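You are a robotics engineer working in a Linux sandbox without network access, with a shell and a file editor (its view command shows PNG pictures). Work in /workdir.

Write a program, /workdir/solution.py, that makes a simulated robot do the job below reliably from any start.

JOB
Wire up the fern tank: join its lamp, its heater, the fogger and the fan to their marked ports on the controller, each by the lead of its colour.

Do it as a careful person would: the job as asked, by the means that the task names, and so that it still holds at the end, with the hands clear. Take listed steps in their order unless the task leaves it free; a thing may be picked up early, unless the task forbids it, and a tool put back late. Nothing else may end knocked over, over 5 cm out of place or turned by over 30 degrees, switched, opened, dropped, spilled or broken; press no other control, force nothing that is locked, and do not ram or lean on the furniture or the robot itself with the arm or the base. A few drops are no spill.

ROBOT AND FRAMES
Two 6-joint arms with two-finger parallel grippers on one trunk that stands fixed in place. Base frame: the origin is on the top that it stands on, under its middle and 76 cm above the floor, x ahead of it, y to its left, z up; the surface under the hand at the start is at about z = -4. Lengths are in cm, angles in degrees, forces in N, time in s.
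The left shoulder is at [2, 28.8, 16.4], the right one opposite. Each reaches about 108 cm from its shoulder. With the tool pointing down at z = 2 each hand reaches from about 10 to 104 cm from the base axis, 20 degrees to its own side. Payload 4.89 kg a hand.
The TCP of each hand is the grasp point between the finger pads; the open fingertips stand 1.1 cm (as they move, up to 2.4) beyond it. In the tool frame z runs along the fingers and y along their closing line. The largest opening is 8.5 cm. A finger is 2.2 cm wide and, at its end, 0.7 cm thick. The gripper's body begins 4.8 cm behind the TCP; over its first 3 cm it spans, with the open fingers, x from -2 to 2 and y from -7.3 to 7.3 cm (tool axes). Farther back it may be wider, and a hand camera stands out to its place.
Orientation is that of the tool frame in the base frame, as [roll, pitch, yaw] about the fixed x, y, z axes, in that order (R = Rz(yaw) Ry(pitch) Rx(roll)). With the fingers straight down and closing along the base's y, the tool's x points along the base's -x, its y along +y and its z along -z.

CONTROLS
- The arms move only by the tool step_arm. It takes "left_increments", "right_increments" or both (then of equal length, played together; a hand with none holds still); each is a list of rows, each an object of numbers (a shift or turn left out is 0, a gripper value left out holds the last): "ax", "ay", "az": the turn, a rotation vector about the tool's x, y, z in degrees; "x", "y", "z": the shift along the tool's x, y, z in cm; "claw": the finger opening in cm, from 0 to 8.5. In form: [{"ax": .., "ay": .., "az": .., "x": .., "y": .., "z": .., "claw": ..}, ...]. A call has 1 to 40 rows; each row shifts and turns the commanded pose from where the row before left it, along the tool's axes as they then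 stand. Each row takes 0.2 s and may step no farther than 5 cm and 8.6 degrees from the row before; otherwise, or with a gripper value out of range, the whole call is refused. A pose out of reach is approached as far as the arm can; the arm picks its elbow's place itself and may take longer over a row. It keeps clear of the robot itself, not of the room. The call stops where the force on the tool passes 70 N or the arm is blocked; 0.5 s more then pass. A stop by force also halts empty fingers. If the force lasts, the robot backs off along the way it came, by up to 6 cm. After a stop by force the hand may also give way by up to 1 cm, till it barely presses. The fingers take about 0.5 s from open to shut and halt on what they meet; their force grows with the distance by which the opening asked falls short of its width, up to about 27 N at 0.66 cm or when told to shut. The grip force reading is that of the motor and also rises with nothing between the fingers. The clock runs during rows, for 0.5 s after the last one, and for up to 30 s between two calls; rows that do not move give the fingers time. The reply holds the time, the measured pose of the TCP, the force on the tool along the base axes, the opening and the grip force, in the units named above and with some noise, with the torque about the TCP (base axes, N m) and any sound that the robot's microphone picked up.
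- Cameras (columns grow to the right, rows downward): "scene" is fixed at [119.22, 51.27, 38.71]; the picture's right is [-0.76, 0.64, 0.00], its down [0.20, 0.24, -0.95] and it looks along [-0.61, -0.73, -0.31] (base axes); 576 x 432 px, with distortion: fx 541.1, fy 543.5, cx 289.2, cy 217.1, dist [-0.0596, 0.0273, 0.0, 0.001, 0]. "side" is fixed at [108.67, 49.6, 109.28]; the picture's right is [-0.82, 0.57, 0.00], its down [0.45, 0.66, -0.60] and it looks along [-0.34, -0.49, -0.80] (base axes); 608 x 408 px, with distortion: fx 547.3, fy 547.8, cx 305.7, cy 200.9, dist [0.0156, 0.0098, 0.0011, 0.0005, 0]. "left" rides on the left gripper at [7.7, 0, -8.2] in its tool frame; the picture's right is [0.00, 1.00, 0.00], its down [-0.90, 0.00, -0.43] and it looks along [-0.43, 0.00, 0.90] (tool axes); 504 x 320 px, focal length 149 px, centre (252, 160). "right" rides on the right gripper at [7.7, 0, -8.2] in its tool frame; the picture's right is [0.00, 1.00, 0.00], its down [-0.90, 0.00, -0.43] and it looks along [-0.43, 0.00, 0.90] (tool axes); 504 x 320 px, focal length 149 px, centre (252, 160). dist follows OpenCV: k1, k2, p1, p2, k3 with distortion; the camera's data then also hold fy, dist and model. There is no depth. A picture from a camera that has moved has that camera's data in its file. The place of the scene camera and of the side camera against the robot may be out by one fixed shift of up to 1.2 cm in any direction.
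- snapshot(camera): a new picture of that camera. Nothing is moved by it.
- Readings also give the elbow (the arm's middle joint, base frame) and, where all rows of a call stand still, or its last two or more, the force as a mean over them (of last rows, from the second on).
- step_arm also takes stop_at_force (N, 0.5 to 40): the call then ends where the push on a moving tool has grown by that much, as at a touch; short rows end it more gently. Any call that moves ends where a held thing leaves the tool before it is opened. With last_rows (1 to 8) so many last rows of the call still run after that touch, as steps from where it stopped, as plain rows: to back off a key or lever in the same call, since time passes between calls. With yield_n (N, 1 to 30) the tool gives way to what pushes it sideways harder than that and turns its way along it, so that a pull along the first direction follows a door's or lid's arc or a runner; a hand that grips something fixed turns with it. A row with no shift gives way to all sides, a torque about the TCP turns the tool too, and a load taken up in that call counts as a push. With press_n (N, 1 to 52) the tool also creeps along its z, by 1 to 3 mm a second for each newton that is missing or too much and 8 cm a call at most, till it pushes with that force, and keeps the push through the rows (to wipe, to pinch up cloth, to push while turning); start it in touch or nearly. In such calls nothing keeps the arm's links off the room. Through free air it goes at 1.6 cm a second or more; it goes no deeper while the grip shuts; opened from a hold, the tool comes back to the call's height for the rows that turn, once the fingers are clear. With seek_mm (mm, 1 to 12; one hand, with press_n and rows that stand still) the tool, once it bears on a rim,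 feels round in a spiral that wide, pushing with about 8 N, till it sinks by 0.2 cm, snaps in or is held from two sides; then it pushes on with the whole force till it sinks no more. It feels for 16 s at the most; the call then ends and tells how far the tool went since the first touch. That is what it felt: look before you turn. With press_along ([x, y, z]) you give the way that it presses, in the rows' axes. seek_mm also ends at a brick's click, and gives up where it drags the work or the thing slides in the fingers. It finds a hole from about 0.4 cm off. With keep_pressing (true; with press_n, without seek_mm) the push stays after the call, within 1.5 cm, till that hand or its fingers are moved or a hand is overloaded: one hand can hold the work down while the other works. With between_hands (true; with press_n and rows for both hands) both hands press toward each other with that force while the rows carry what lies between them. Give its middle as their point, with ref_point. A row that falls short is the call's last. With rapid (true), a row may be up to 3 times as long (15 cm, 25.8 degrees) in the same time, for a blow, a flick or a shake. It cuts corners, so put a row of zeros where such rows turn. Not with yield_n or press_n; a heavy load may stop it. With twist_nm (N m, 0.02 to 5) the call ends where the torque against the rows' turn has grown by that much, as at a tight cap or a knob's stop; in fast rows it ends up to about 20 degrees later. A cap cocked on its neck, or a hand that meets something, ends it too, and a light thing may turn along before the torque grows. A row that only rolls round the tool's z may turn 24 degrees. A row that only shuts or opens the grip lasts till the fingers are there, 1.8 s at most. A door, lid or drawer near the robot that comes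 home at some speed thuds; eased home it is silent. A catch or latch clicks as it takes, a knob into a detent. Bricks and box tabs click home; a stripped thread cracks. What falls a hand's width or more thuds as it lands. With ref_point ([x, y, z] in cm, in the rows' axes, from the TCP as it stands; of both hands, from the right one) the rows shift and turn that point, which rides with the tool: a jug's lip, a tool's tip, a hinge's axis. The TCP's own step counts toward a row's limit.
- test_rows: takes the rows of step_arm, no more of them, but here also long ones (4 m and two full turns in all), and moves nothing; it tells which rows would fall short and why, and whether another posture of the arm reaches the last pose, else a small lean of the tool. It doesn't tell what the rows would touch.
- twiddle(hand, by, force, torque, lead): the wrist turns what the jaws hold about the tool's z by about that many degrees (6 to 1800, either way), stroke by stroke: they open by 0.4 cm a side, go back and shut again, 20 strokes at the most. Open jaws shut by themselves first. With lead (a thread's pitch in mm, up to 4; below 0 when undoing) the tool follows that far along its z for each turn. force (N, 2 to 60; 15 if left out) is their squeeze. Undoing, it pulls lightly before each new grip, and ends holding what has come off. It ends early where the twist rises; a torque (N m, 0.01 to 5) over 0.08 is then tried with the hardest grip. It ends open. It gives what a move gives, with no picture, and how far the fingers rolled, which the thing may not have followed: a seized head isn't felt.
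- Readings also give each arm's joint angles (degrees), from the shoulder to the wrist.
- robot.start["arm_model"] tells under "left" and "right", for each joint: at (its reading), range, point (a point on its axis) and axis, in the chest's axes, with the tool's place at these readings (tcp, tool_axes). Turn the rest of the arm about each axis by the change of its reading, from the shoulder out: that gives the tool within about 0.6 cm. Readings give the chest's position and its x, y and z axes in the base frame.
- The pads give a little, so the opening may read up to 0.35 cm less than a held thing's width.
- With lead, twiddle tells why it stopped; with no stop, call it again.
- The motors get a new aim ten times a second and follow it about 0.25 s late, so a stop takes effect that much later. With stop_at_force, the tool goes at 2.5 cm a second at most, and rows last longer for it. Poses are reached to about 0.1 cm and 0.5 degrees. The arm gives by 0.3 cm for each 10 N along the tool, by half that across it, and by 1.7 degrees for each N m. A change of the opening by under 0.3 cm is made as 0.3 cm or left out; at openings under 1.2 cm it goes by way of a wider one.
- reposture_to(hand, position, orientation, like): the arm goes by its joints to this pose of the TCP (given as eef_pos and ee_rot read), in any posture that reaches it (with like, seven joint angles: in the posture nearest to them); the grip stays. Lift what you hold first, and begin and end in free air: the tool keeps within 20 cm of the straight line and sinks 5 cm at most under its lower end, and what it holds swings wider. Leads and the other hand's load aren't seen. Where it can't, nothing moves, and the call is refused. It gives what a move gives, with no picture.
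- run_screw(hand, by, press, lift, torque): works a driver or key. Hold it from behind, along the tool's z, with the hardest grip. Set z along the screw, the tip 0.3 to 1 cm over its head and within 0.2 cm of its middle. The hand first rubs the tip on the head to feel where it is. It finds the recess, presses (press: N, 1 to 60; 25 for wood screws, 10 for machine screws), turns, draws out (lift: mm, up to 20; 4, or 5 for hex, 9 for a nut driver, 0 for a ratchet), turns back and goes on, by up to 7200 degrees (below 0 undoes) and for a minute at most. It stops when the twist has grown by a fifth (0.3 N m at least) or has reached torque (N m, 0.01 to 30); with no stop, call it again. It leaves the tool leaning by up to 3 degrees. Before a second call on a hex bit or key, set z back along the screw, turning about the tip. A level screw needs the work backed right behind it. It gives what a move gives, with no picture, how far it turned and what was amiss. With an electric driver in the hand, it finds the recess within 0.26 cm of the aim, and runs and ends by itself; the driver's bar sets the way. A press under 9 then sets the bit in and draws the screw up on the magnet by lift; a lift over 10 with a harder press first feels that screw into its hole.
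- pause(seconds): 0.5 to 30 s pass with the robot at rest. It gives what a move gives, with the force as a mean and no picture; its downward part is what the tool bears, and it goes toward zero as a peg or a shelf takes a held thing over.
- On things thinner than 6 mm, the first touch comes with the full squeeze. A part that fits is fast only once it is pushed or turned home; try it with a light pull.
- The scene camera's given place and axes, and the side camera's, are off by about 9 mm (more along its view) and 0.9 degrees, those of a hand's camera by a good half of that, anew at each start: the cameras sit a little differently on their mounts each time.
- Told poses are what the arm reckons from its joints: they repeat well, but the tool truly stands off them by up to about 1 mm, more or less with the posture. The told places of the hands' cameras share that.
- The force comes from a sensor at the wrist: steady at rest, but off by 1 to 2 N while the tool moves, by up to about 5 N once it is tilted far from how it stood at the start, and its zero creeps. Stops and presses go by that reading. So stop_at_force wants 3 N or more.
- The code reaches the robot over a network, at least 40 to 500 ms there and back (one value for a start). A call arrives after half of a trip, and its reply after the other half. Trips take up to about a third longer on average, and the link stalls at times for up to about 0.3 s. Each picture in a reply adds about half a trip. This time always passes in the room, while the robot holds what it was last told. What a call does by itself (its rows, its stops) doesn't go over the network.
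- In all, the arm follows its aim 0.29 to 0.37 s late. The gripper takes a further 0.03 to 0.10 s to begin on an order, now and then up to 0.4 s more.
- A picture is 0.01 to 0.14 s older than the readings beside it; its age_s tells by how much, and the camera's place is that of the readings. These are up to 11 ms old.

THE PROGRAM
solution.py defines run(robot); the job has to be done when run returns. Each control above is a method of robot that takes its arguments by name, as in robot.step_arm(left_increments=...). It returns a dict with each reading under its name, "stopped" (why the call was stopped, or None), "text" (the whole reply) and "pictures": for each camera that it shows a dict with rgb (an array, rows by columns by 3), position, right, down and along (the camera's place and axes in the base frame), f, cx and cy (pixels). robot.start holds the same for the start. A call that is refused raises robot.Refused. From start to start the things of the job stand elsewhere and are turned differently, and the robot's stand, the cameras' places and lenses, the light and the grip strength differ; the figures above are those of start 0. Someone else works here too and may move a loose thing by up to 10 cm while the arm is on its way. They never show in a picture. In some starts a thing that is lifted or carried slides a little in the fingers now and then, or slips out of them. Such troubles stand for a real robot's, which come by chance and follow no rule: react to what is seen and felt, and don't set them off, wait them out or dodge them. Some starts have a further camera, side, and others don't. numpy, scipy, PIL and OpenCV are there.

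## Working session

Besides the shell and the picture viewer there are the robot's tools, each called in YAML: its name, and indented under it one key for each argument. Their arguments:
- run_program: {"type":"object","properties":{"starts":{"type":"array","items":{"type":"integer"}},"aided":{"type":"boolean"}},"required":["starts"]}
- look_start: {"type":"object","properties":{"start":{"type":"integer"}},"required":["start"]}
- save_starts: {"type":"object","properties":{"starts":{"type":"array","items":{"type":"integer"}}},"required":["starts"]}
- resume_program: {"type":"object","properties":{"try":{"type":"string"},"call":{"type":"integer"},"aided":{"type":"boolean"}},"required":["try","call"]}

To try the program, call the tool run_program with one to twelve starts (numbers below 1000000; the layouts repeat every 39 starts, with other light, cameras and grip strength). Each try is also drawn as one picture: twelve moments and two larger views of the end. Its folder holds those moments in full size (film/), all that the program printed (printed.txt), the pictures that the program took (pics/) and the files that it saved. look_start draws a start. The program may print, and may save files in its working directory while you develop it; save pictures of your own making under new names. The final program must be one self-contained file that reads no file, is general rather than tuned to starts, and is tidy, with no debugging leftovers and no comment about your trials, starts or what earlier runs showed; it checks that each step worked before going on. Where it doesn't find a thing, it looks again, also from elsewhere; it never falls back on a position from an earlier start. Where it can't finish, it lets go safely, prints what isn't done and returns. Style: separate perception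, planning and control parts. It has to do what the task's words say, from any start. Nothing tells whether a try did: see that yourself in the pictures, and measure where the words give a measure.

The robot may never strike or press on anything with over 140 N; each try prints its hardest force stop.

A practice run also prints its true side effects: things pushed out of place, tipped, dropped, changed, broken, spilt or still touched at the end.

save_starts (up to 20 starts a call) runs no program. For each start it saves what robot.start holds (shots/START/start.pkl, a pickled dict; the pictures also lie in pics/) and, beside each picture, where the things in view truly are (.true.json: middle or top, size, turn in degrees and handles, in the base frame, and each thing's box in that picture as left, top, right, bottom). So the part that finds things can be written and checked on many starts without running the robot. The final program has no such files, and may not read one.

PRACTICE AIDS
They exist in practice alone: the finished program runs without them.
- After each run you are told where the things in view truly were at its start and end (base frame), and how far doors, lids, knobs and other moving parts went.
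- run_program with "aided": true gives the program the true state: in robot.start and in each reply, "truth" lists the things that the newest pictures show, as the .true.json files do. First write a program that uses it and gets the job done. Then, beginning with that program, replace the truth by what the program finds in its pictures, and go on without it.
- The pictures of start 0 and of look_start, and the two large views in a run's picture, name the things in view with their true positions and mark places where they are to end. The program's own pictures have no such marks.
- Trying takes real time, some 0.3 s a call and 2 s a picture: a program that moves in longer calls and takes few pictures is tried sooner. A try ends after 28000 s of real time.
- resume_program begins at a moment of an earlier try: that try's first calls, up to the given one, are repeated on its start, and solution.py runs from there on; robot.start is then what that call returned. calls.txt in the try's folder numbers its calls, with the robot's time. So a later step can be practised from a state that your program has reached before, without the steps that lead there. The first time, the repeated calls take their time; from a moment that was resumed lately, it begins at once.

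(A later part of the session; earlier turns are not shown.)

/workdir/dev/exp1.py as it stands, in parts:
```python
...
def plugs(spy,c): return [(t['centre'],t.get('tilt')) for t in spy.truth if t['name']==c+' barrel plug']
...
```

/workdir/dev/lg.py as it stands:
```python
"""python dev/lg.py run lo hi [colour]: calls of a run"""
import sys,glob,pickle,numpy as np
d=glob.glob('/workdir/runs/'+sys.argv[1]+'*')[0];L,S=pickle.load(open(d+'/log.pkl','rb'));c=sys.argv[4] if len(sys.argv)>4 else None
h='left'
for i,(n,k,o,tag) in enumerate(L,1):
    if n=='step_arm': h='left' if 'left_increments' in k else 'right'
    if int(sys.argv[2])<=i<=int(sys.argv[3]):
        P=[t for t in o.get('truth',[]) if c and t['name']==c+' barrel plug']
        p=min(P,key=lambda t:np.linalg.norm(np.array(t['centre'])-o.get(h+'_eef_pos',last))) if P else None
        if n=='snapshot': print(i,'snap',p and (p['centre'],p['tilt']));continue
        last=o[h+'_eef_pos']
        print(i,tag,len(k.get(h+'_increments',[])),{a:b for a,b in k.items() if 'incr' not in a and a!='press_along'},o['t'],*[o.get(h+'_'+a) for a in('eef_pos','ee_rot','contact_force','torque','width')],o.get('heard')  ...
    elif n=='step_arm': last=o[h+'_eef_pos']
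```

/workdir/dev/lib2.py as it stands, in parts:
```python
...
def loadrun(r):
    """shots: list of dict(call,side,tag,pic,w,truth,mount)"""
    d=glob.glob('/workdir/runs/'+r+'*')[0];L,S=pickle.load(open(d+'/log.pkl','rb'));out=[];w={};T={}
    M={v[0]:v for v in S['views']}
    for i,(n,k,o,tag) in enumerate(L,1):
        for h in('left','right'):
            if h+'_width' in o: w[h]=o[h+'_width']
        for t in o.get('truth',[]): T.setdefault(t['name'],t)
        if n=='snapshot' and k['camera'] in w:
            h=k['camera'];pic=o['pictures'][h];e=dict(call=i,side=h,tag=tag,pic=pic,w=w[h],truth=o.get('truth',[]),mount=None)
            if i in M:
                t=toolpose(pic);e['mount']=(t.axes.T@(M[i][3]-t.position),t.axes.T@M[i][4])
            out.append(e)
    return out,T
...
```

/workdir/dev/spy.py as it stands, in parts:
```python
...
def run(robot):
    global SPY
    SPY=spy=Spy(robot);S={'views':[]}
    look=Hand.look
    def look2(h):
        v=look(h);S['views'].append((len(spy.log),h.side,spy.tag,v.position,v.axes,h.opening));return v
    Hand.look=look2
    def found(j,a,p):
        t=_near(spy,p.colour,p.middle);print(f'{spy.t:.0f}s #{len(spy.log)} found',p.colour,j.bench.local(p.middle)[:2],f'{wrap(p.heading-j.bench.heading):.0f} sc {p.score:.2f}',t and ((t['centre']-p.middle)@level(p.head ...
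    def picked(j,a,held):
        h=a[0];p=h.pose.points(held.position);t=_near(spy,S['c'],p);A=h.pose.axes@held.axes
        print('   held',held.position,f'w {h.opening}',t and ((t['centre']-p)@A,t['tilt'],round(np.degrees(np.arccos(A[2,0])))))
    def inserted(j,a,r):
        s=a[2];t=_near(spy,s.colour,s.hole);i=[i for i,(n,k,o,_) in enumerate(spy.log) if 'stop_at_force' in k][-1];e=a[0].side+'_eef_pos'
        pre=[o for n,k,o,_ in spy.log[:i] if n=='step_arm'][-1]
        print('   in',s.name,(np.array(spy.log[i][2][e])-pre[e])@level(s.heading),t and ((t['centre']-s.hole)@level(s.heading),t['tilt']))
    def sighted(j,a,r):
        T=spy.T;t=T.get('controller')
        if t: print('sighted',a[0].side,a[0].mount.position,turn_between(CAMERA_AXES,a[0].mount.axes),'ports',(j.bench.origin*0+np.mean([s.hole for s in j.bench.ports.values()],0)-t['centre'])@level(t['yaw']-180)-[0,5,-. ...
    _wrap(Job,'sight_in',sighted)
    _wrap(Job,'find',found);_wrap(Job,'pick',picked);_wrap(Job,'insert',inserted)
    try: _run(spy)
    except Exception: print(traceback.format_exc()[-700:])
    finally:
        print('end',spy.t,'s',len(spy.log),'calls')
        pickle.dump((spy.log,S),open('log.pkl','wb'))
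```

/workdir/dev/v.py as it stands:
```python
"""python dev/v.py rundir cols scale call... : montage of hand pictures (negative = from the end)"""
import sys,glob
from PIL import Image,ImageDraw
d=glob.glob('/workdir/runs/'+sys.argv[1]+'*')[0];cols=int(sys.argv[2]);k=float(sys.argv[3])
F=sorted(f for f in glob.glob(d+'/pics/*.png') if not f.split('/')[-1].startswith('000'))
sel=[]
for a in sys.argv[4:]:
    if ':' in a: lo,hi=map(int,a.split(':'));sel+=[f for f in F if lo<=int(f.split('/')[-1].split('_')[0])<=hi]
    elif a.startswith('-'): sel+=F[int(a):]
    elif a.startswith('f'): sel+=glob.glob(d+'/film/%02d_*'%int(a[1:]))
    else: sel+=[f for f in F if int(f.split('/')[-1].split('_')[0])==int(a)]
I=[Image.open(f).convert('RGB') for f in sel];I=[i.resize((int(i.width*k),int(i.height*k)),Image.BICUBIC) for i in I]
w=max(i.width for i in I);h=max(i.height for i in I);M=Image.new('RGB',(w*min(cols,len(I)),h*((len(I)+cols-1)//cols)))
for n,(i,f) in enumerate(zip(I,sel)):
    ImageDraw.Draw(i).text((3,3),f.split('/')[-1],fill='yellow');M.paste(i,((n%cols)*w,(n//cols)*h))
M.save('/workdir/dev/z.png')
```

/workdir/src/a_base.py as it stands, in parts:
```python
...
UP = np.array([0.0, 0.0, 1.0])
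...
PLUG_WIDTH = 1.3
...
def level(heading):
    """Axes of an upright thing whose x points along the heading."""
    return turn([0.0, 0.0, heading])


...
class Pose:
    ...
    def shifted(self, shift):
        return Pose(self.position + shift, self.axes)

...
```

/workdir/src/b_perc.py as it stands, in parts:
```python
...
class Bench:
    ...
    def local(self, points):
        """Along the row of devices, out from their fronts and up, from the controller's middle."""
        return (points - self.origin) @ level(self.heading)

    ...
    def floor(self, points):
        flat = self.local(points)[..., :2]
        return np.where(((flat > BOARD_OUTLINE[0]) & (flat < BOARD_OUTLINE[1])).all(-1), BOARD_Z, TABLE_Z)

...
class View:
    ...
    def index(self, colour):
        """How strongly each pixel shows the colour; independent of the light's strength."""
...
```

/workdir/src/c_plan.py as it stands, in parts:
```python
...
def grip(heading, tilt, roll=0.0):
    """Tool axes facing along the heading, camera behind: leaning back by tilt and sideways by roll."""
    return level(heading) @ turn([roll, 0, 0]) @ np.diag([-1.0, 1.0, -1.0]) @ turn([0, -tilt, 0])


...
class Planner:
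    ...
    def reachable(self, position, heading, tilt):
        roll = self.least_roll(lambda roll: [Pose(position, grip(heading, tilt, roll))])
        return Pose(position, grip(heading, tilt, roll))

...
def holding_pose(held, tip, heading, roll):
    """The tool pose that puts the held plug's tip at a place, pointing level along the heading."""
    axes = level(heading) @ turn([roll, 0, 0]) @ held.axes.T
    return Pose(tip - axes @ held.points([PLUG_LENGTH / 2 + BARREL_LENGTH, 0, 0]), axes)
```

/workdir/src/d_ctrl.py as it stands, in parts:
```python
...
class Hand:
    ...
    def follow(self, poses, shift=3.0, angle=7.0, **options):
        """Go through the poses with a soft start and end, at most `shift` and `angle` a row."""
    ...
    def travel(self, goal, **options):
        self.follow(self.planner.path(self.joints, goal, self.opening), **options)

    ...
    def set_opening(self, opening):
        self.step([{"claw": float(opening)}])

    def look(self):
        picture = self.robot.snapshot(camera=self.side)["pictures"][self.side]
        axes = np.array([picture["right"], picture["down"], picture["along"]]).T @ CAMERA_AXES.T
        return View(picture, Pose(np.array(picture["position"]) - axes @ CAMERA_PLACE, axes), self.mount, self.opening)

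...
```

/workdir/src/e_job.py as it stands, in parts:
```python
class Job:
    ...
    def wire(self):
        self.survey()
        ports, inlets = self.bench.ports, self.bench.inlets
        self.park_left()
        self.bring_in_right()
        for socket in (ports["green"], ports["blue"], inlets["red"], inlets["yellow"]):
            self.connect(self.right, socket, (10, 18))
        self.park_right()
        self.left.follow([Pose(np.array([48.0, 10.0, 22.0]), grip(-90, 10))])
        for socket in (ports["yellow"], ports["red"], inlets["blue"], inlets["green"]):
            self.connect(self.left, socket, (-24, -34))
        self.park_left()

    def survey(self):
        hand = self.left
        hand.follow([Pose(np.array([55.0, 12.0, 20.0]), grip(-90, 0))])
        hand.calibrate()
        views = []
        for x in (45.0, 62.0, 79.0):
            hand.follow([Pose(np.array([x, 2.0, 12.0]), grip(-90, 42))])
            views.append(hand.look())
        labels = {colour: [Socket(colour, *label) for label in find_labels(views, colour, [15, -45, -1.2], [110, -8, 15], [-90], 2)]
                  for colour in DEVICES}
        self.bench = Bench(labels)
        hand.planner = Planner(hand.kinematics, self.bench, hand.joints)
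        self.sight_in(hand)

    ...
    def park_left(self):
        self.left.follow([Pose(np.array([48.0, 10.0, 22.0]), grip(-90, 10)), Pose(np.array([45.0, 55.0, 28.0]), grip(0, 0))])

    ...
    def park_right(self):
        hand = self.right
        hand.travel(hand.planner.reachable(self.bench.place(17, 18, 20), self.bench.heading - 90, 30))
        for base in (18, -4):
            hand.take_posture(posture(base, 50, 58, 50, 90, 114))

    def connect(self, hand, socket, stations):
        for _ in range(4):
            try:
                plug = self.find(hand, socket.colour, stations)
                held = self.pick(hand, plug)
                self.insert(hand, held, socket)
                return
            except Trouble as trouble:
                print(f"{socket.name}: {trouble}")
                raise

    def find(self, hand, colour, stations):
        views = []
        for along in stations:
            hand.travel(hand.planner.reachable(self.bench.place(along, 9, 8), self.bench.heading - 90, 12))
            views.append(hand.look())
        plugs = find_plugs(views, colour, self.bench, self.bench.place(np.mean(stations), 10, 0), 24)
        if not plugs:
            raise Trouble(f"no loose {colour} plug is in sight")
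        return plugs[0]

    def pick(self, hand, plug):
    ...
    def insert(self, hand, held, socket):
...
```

View /workdir/dev/z.png

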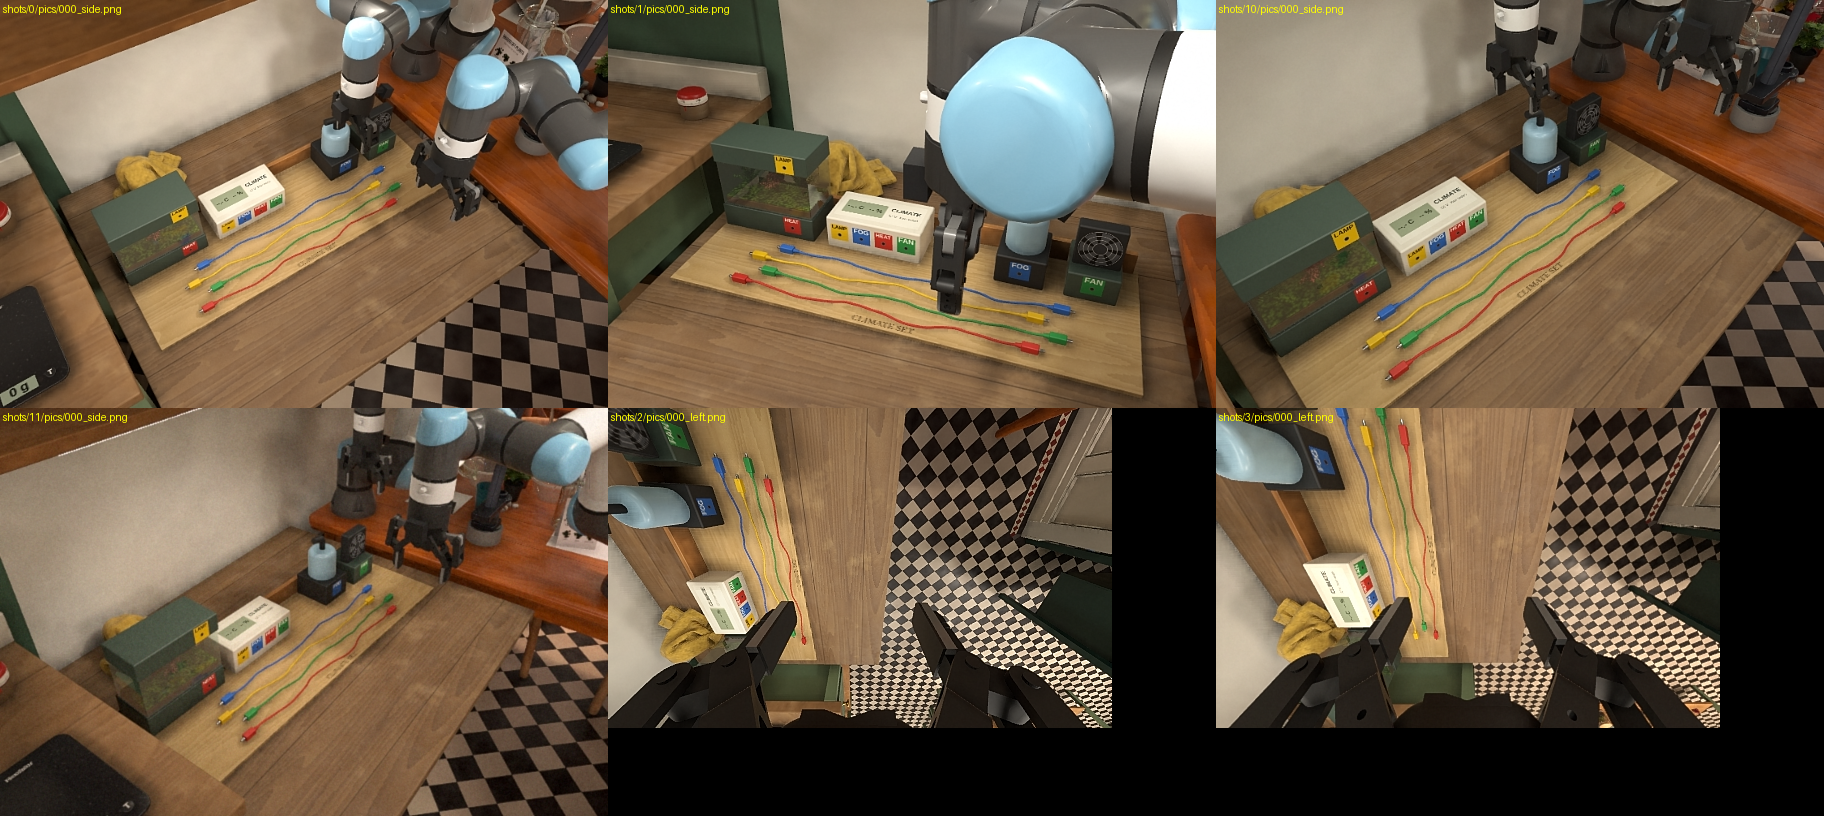

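```bash
cd /workdir; python - <<'E'
p='/workdir/src/e_job.py';s=open(p).read()
i=s.index('        for socket in (ports["green"]');j=s.index('    def survey')
s=s[:i]+'''        right, left, bench = self.right, self.left, self.bench
        self.connect(right, inlets["red"], (10, 18))
        held = self.pick(right, self.find(right, "yellow", (10, 18)))
        right.travel(right.planner.reachable(right.pose.position + level(bench.heading) @ [2, 0.5, 16], bench.heading, 30))
        self.insert(right, held, inlets["yellow"])
        self.park_right()
        left.follow([Pose(np.array([48.0, 10.0, 22.0]), grip(-90, 10))])
        self.connect(left, ports["yellow"], (-16, -26))
        self.connect(left, ports["red"], (-20, -30))
        held = self.pick(left, self.find(left, "green", (-26, -36)))
        self.draw_out(left, held)
        self.put_down(left, held, bench.place(-42, 13, 0), bench.heading - 100)
        self.connect(left, ports["green"], (-22, -12), 1)
        held = self.pick(left, self.find(left, "blue", (-26, -36)))
        self.draw_out(left, held)
        self.insert(left, held, inlets["blue"])
        self.connect(left, ports["blue"], (-22, -12))
        self.connect(left, inlets["green"], (-30, -40))
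        self.park_left()

    def draw_out(self, hand, held):
        start = self.bench.local(hand.pose.position)
        axes = grip(self.bench.heading + 180, 30)
        hand.follow([Pose(self.bench.place(-42, start[1] + 5, 10), axes)], 1.5)
        hand.follow([Pose(self.bench.place(-47, 18, 33), axes)], 1.5)
        hand.look()
        hand.follow([Pose(self.bench.place(-43, 22, 14), grip(self.bench.heading - 110, 30))], 2.0)
        hand.look()

    def put_down(self, hand, held, place, heading):
        place = place * [1, 1, 0] + (self.bench.floor(place) + PLUG_WIDTH / 2 + 0.2) * UP
        pose = holding_pose(held, place, heading, 0)
        hand.travel(pose.shifted(3 * UP), shift=2.0)
        hand.follow([pose], 0.5, stop_at_force=5)
        hand.set_opening(2.8)
        hand.follow([pose.shifted(6 * UP)])

'''+s[j:]
s=s.replace("def connect(self, hand, socket, stations):","def connect(self, hand, socket, stations, side=0):").replace("self.find(hand, socket.colour, stations)","self.find(hand, socket.colour, stations, side)").replace("def find(self, hand, colour, stations):","def find(self, hand, colour, stations, side=0):")
s=s.replace("        return plugs[0]\n","        return max(plugs[:2], key=lambda plug: side * plug.middle[0])\n")
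s=s.replace("hand.travel(hand.planner.reachable(self.bench.place(17, 18, 20), self.bench.heading - 90, 30))","hand.travel(hand.planner.reachable(self.bench.place(12, 10, 20), self.bench.heading - 90, 30))")
open(p,'w').write(s)
p='/workdir/dev/spy.py';s=open(p).read()
s=s.replace("traceback.format_exc()[-700:]","traceback.format_exc()[-300:]")
open(p,'w').write(s)
E
dev/mk
```

```text
(no output)
```

run_program:
  starts: [1,15]
  aided: true

```text
start 1: the program ran to its end; ended at 399 s after 264 calls; force stops 0; side effects: none; picture: runs/022_start1/film.png
truly, at the start (base frame, cm): blue lead middle [67.4, -18.3, -2.7]; blue barrel plug middle [93.5, -19.1, -2.3], turned 78.0 degrees; blue barrel plug middle [41.3, -17.5, -2.3], turned -80.0 degrees; yellow lead middle [71.5, -15.0, -2.7]; yellow barrel plug middle [97.6, -15.8, -2.3], turned 82.0 degrees; yellow barrel plug middle [45.4, -14.2, -2.3], turned -80.0 degrees; green lead middle [67.6, -11.4, -2.7]; green barrel plug middle [93.7, -12.3, -2.3], turned 86.0 degrees; green barrel plug middle [41.5, -10.7, -2.3], turned -83.0 degrees; red lead middle [71.7, -8.2, -2.7]; red barrel plug middle [97.8, -9.0, -2.3], turned 84.0 degrees; red barrel plug middle [45.7, -7.4, -2.3], turned -77.0 degrees; airing fan middle [36.6, -26.5, 3.9], turned 178.0 degrees; fogger middle [49.1, -26.9, 6.0], turned 178.0 degrees; climate set board middle [69.4, -19.5, -1.2], turned 178.0 degrees
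truly, at the end (base frame, cm): blue lead middle [64.3, -9.4, -1.6]; blue barrel plug middle [79.6, -21.6, 0.4], turned 178.0 degrees; blue barrel plug middle [49.3, -20.7, 0.0], turned 4.0 degrees; yellow lead middle [91.0, -9.5, 3.1]; yellow barrel plug middle [94.3, -21.8, 13.4], turned -3.0 degrees; yellow barrel plug middle [84.0, -21.7, 0.4], turned 178.0 degrees; green lead middle [54.1, -10.1, -1.7]; green barrel plug middle [70.6, -21.3, 0.4], turned -159.0 degrees; green barrel plug middle [36.8, -20.4, 0.0], turned 179.0 degrees; red lead middle [83.5, -8.8, -1.8]; red barrel plug middle [94.3, -21.9, -0.4], turned -3.0 degrees; red barrel plug middle [75.0, -21.5, 0.4], turned 61.0 degrees; fern tank middle [99.6, -28.5, 6.5], turned 178.0 degrees; dial middle [125.0, -41.0, 16.8], turned to 0.0 degrees (shut 0.0, open 355.0); kitchen timer middle [125.0, -41.0, 13.7], turned -180.0 degrees; yellow t-shirt middle [93.0, -46.0, -0.8], its own corners (two of the hem, then the upper outer ends) [[92.5, -38.1, -3.9], [93.3, -45.3, -3.9], [83.1, -50.9, -3.9], [100.6, -40.5, -3.9]], the middle of its top edge [90.7, -54.3, -3.5], 20% lying open
truly, parts that move: dial turns from 0 (shut) to 355 (open) degrees: 0 at the start, 0 to 0 on the way, 0 at the end
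sighted left [ 7.69  0.4  -7.56] [-0.69 -0.07 -0.07] ports [-0.01 -0.05 -0.14]
sighted right [ 7.85 -0.25 -7.46] [-0.08 -0.59  0.05] ports [ 0.04 -0.04 -0.04]
84s #48 found red [20.   14.62] 1 sc 0.76 (array([-0.03,  0.  ,  0.05]), 90)
   held [0.18 0.   2.26] w 1.31 (array([-0.06,  0.07,  0.01]), 90, 90)
   in heater [ 1.58 -0.19  0.  ] (array([-1.34, -0.03,  0.  ]), 90)
116s #71 found yellow [20.05  7.76] 3 sc 0.66 (array([-0.02,  0.06,  0.05]), 90)
   held [0.23 0.   2.39] w 1.31 (array([-0.39,  0.07, -0.02]), 90, 90)
   in lamp [ 2.06 -0.11  0.34] (array([-1.61, -0.04,  0.  ]), 89)
166s #99 found yellow [-18.47   9.18] -157 sc 0.66 (array([-0.01,  0.04,  0.05]), 90)
   held [0.27 0.   2.36] w 1.28 (array([ 0.23, -0.02, -0.03]), 90, 90)
   in controller's lamp port [1.11 0.01 0.13] (array([-1.46,  0.03,  0.13]), 90)
197s #122 found red [-25.39  14.52] -171 sc 0.75 (array([-0.03,  0.04,  0.05]), 90)
   held [0.28 0.   2.28] w 1.31 (array([ 0.14, -0.03, -0.  ]), 90, 90)
   in controller's heater port [1.25 0.08 0.13] (array([-1.35,  0.03,  0.11]), 91)
228s #145 found green [-36.18  10.85] -179 sc 0.87 (array([0.04, 0.09, 0.05]), 90)
   held [ 0.2  -0.    2.32] w 1.31 (array([ 0.28,  0.02, -0.03]), 91, 90)
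263s #167 found green [-13.01  12.67] -61 sc 0.85 (array([0.03, 0.02, 0.05]), 90)
   held [ 0.27 -0.    2.34] w 1.31 (array([ 0.05, -0.01,  0.03]), 90, 90)
   in controller's fan port [1.37 0.07 0.06] (array([-1.36,  0.03,  0.09]), 90)
290s #189 found blue [-36.16   4.05] -179 sc 0.88 (array([0.  , 0.09, 0.05]), 90)
   held [ 0.46 -0.    2.76] w 1.41 (array([ 0.21, -0.16, -0.06]), 90, 88)
   in fogger [1.82 0.06 0.06] (array([-1.17,  0.  ,  0.09]), 90)
337s #221 found blue [-13.44  10.34] -56 sc 0.88 (array([0.03, 0.04, 0.05]), 90)
   held [0.19 0.   2.27] w 1.31 (array([ 0.07, -0.04,  0.03]), 90, 90)
   in controller's fogger port [1.26 0.04 0.2 ] (array([-1.35,  0.04,  0.08]), 90)
367s #244 found green [-42.41  15.14] -149 sc 0.83 (array([-0.02,  0.01,  0.05]), 90)
   held [ 0.22 -0.    2.3 ] w 1.31 (array([0.16, 0.07, 0.06]), 90, 90)
   in fan [ 1.31 -0.02  0.09] (array([-1.25,  0.02,  0.1 ]), 90)
end 398.5 s 264 calls

start 15: the program ran to its end; ended at 210 s after 115 calls; force stops 0; side effects: cl lamp lead b is still touched; picture: runs/022_start15/film.png
truly, at the start (base frame, cm): blue lead middle [61.4, -17.0, -2.7]; blue barrel plug middle [87.5, -18.3, -2.3], turned 77.0 degrees; blue barrel plug middle [35.4, -15.7, -2.3], turned -82.0 degrees; yellow lead middle [65.6, -13.8, -2.7]; yellow barrel plug middle [91.6, -15.1, -2.3], turned 81.0 degrees; yellow barrel plug middle [39.5, -12.5, -2.3], turned -81.0 degrees; green lead middle [61.7, -10.2, -2.7]; green barrel plug middle [87.8, -11.5, -2.3], turned 85.0 degrees; green barrel plug middle [35.7, -8.9, -2.3], turned -84.0 degrees; red lead middle [65.9, -7.0, -2.7]; red barrel plug middle [92.0, -8.4, -2.3], turned 83.0 degrees; red barrel plug middle [39.9, -5.7, -2.3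], turned -78.0 degrees; fogger middle [43.0, -25.3, 6.0], turned 177.0 degrees; airing fan middle [30.5, -24.7, 3.9], turned 177.0 degrees; climate set board middle [63.3, -18.3, -1.2], turned 177.0 degrees; controller middle [70.9, -26.7, 0.5], turned 177.0 degrees
truly, at the end (base frame, cm): blue lead middle [61.4, -17.1, -2.7]; blue barrel plug middle [87.5, -18.4, -2.3], turned 72.0 degrees; blue barrel plug middle [35.4, -15.7, -2.3], turned 47.0 degrees; yellow lead middle [85.3, -8.7, 3.1]; yellow barrel plug middle [88.2, -21.1, 13.4], turned -3.0 degrees; yellow barrel plug middle [78.1, -20.4, 0.6], turned -89.0 degrees; green lead middle [61.9, -10.4, -2.7]; green barrel plug middle [87.9, -11.7, -2.3], turned -169.0 degrees; green barrel plug middle [35.9, -9.0, -2.3], turned 137.0 degrees; red lead middle [71.8, -7.2, -1.9]; red barrel plug middle [88.2, -21.1, -0.4], turned -1.0 degrees; red barrel plug middle [46.9, -6.0, -2.3], turned -65.0 degrees; controller middle [70.9, -26.9, 0.5], turned 177.0 degrees; climate set board middle [63.4, -18.4, -1.2], turned 177.0 degrees; fern tank middle [93.4, -27.9, 6.5], turned 177.0 degrees; dial middle [120.0, -41.0, 16.8], turned to 0.0 degrees (shut 0.0, open 355.0)
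truly, parts that move: dial turns from 0 (shut) to 355 (open) degrees: 0 at the start, 0 to 0 on the way, 0 at the end
sighted left [ 7.68 -0.48 -8.59] [-0.06  0.06  0.55] ports [-0.13  0.09  0.03]
sighted right [ 6.99  0.01 -7.01] [ 0.63  0.03 -0.87] ports [ 0.03 -0.09  0.05]
92s #48 found red [20.19 14.63] 1 sc 0.76 (array([-0.05,  0.05,  0.05]), 90)
   held [0.18 0.   2.3 ] w 1.31 (array([-0.23, -0.02, -0.02]), 90, 90)
   in heater [ 1.53 -0.04 -0.02] (array([-1.47, -0.1 , -0.04]), 91)
128s #71 found yellow [20.24  7.72] 1 sc 0.68 (array([-0.09,  0.15,  0.05]), 90)
   held [ 0.2  -0.    2.31] w 1.31 (array([-0.18, -0.03,  0.07]), 91, 90)
   in lamp [ 1.64 -0.07  0.1 ] (array([-1.6 , -0.08, -0.04]), 90)
184s #99 found yellow [-17.    9.9] -153 sc 0.62 (array([-0.04,  0.06,  0.05]), 90)
   held [ 0.24 -0.    2.32] w 1.31 (array([ 0.9 , -0.06,  0.33]), 85, 90)
   ! call 115 insert None stopped in row 9 (left hand): the force on the tool changed by as much as was asked; the commanded pose now lies on the 
controller's lamp port: the plug did not snap in
nnect
    self.insert(hand, held, socket)
    ~~~~~~~~~~~^^^^^^^^^^^^^^^^^^^^
  File "solution.py", line 910, in g
    try: r=f(self,*a,**k)
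           ~^^^^^^^^^^^^^
  File "solution.py", line 879, in insert
    raise Trouble("the plug did not snap in")
<run_path>.Trouble: the plug did not snap in

end 209.6 s 115 calls
```

```bash
cd /workdir; python dev/v.py 022_start1/ 3 .8 f6 f7 f8 f9 f10 f11; cp dev/z.png dev/z2.png; python dev/v.py 022_start15 4 .9 -8; python dev/lg.py 022_start15 102 115 yellow | cut -c1-170
```

```text
102 snap ([54.7, -11.0, -2.3], 90)
103 pick 5 {} 191.3 [55.59, -10.54, 0.63] [179.9, 29.9, 19.1] [-0.7, 0.5, -0.7] [-0.08, -0.07, 0.09] 2.83    ([54.7, -11.0, -2.3], 90)
104 pick 5 {'stop_at_force': 5} 193.2 [55.57, -10.56, -0.23] [179.9, 29.9, 19.1] [-0.4, 0.6, -1.2] [-0.09, 0.01, 0.09] 2.83    ([54.7, -11.0, -2.3], 90)
105 snap ([54.7, -11.0, -2.3], 90)
106 pick 1 {} 194.9 [55.57, -10.56, -0.22] [179.9, 29.9, 19.1] [-0.2, 0.4, -0.9] [-0.07, 0.0, 0.06] 1.31    ([53.8, -11.1, -2.0], 85)
107 pick 5 {} 196.8 [55.58, -10.46, 4.29] [179.9, 30.3, 18.6] [-0.3, 0.5, -1.5] [-0.08, 0.03, 0.06] 1.31    ([53.8, -11.1, 2.5], 85)
108 snap ([53.8, -11.0, 2.5], 85)
109 insert 12 {} 200.5 [74.16, -15.79, 6.07] [-180.0, 30.0, 86.9] [-2.6, 0.1, 1.0] [0.05, -0.31, 0.19] 1.29    ([74.1, -17.6, 4.3], 85)
110 snap ([74.1, -17.6, 4.3], 85)
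111 insert 7 {} 203.3 [82.48, -16.33, 6.15] [179.9, 29.7, 86.6] [-2.4, -0.1, 0.8] [0.06, -0.3, 0.18] 1.29    ([82.4, -18.2, 4.3], 85)
112 snap ([82.4, -18.2, 4.4], 85)
113 insert 9 {} 206.5 [78.13, -18.17, 2.49] [179.9, 29.4, 86.8] [0.3, 4.3, -0.9] [0.18, -0.34, 0.27] 1.29    ([78.1, -20.0, 0.7], 84)
114 snap ([78.1, -20.0, 0.7], 84)
115 insert 20 {'stop_at_force': 28} 209.6 [78.1, -18.58, 2.46] [179.9, 28.9, 86.8] [1.0, 0.6, -1.8] [0.04, -0.27, 0.24] 1.29   stopped in row 9 (left hand): the force on Traceback (most recent call last):
  File "/workdir/dev/v.py", line 13, in <module>
    w=max(i.width for i in I);h=max(i.height for i in I);M=Image.new('RGB',(w*min(cols,len(I)),h*((len(I)+cols-1)//cols)))
ValueError: max() iterable argument is empty
```

View /workdir/dev/z2.png

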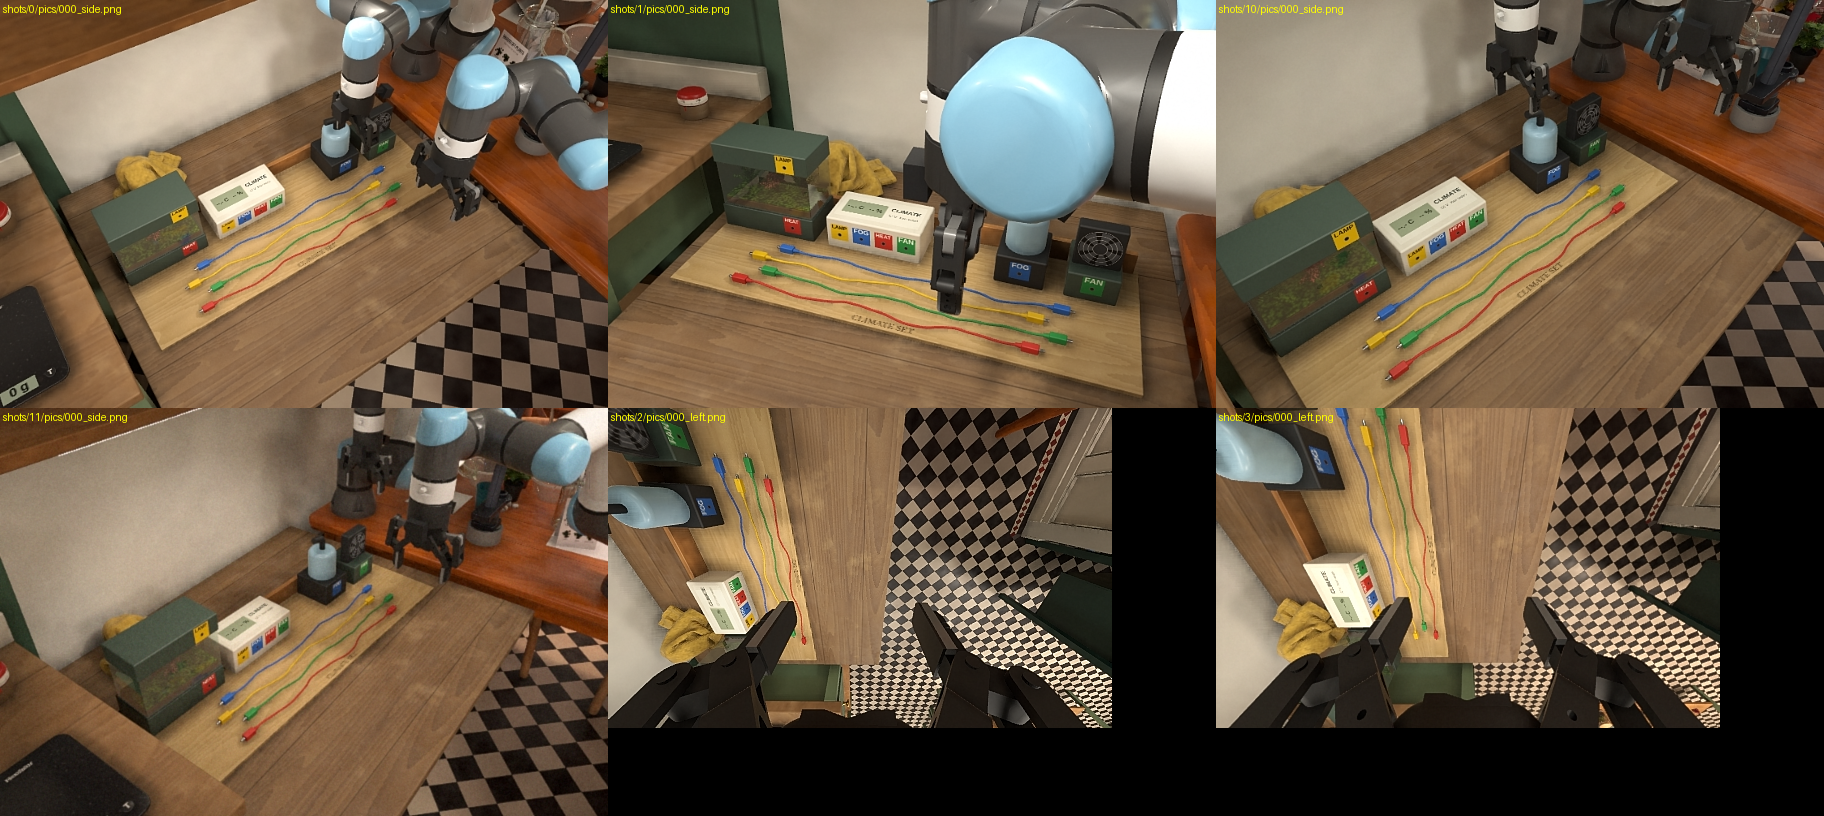

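View /workdir/dev/z.png

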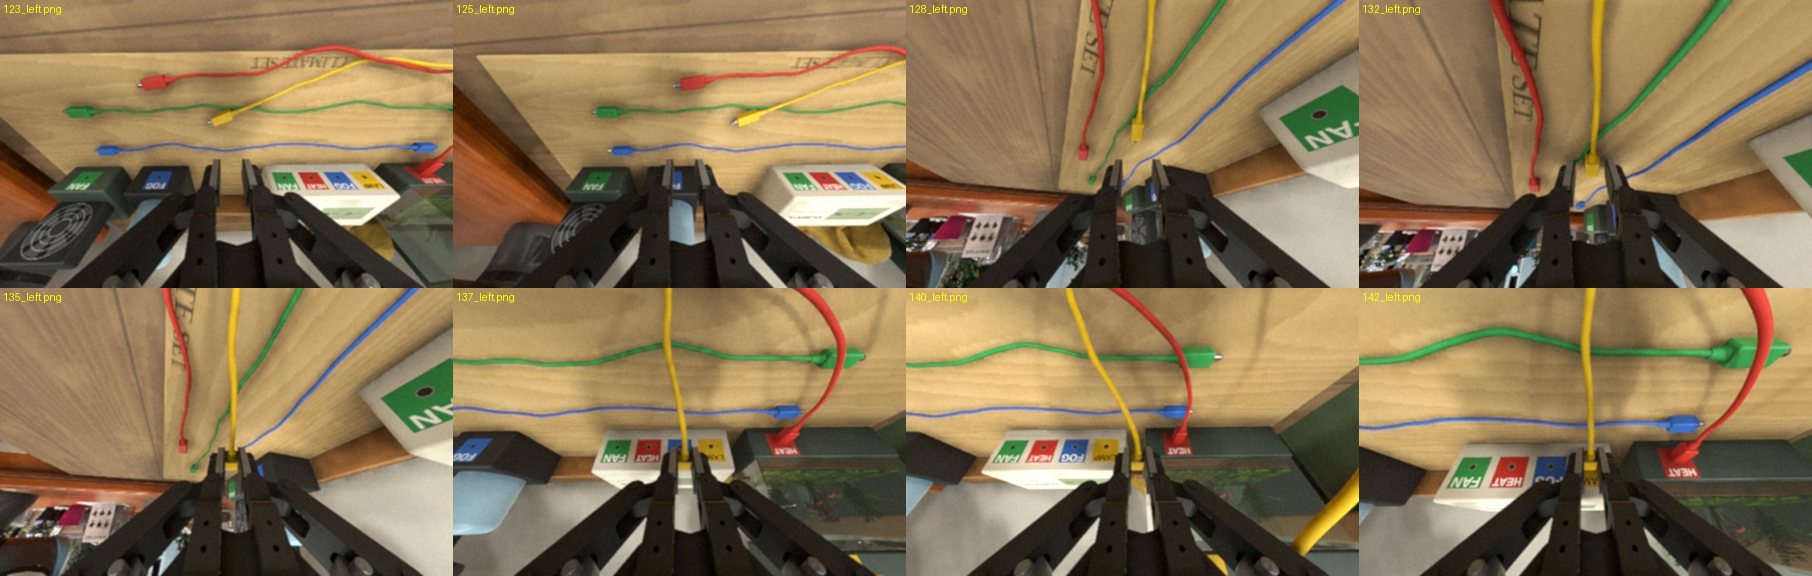

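```bash
cd /workdir; sed -i "s#d=glob.glob('/workdir/runs/'+sys.argv\[1\]+'\*')\[0\]#d=sorted(glob.glob('/workdir/runs/'+sys.argv[1]+'*'))[0]#" dev/v.py dev/lg.py; sed -i "s#d=glob.glob('/workdir/runs/'+r+'\*')\[0\]#d=sorted(glob.glob('/workdir/runs/'+r+'*'))[0]#" dev/lib2.py; python dev/v.py 022_start1 3 .9 f6 f7 f8 f9 f10 f11; cp dev/z.png dev/z2.png; python dev/v.py 022_start1 4 .8 185:212 243:268
```

```text
(no output)
```

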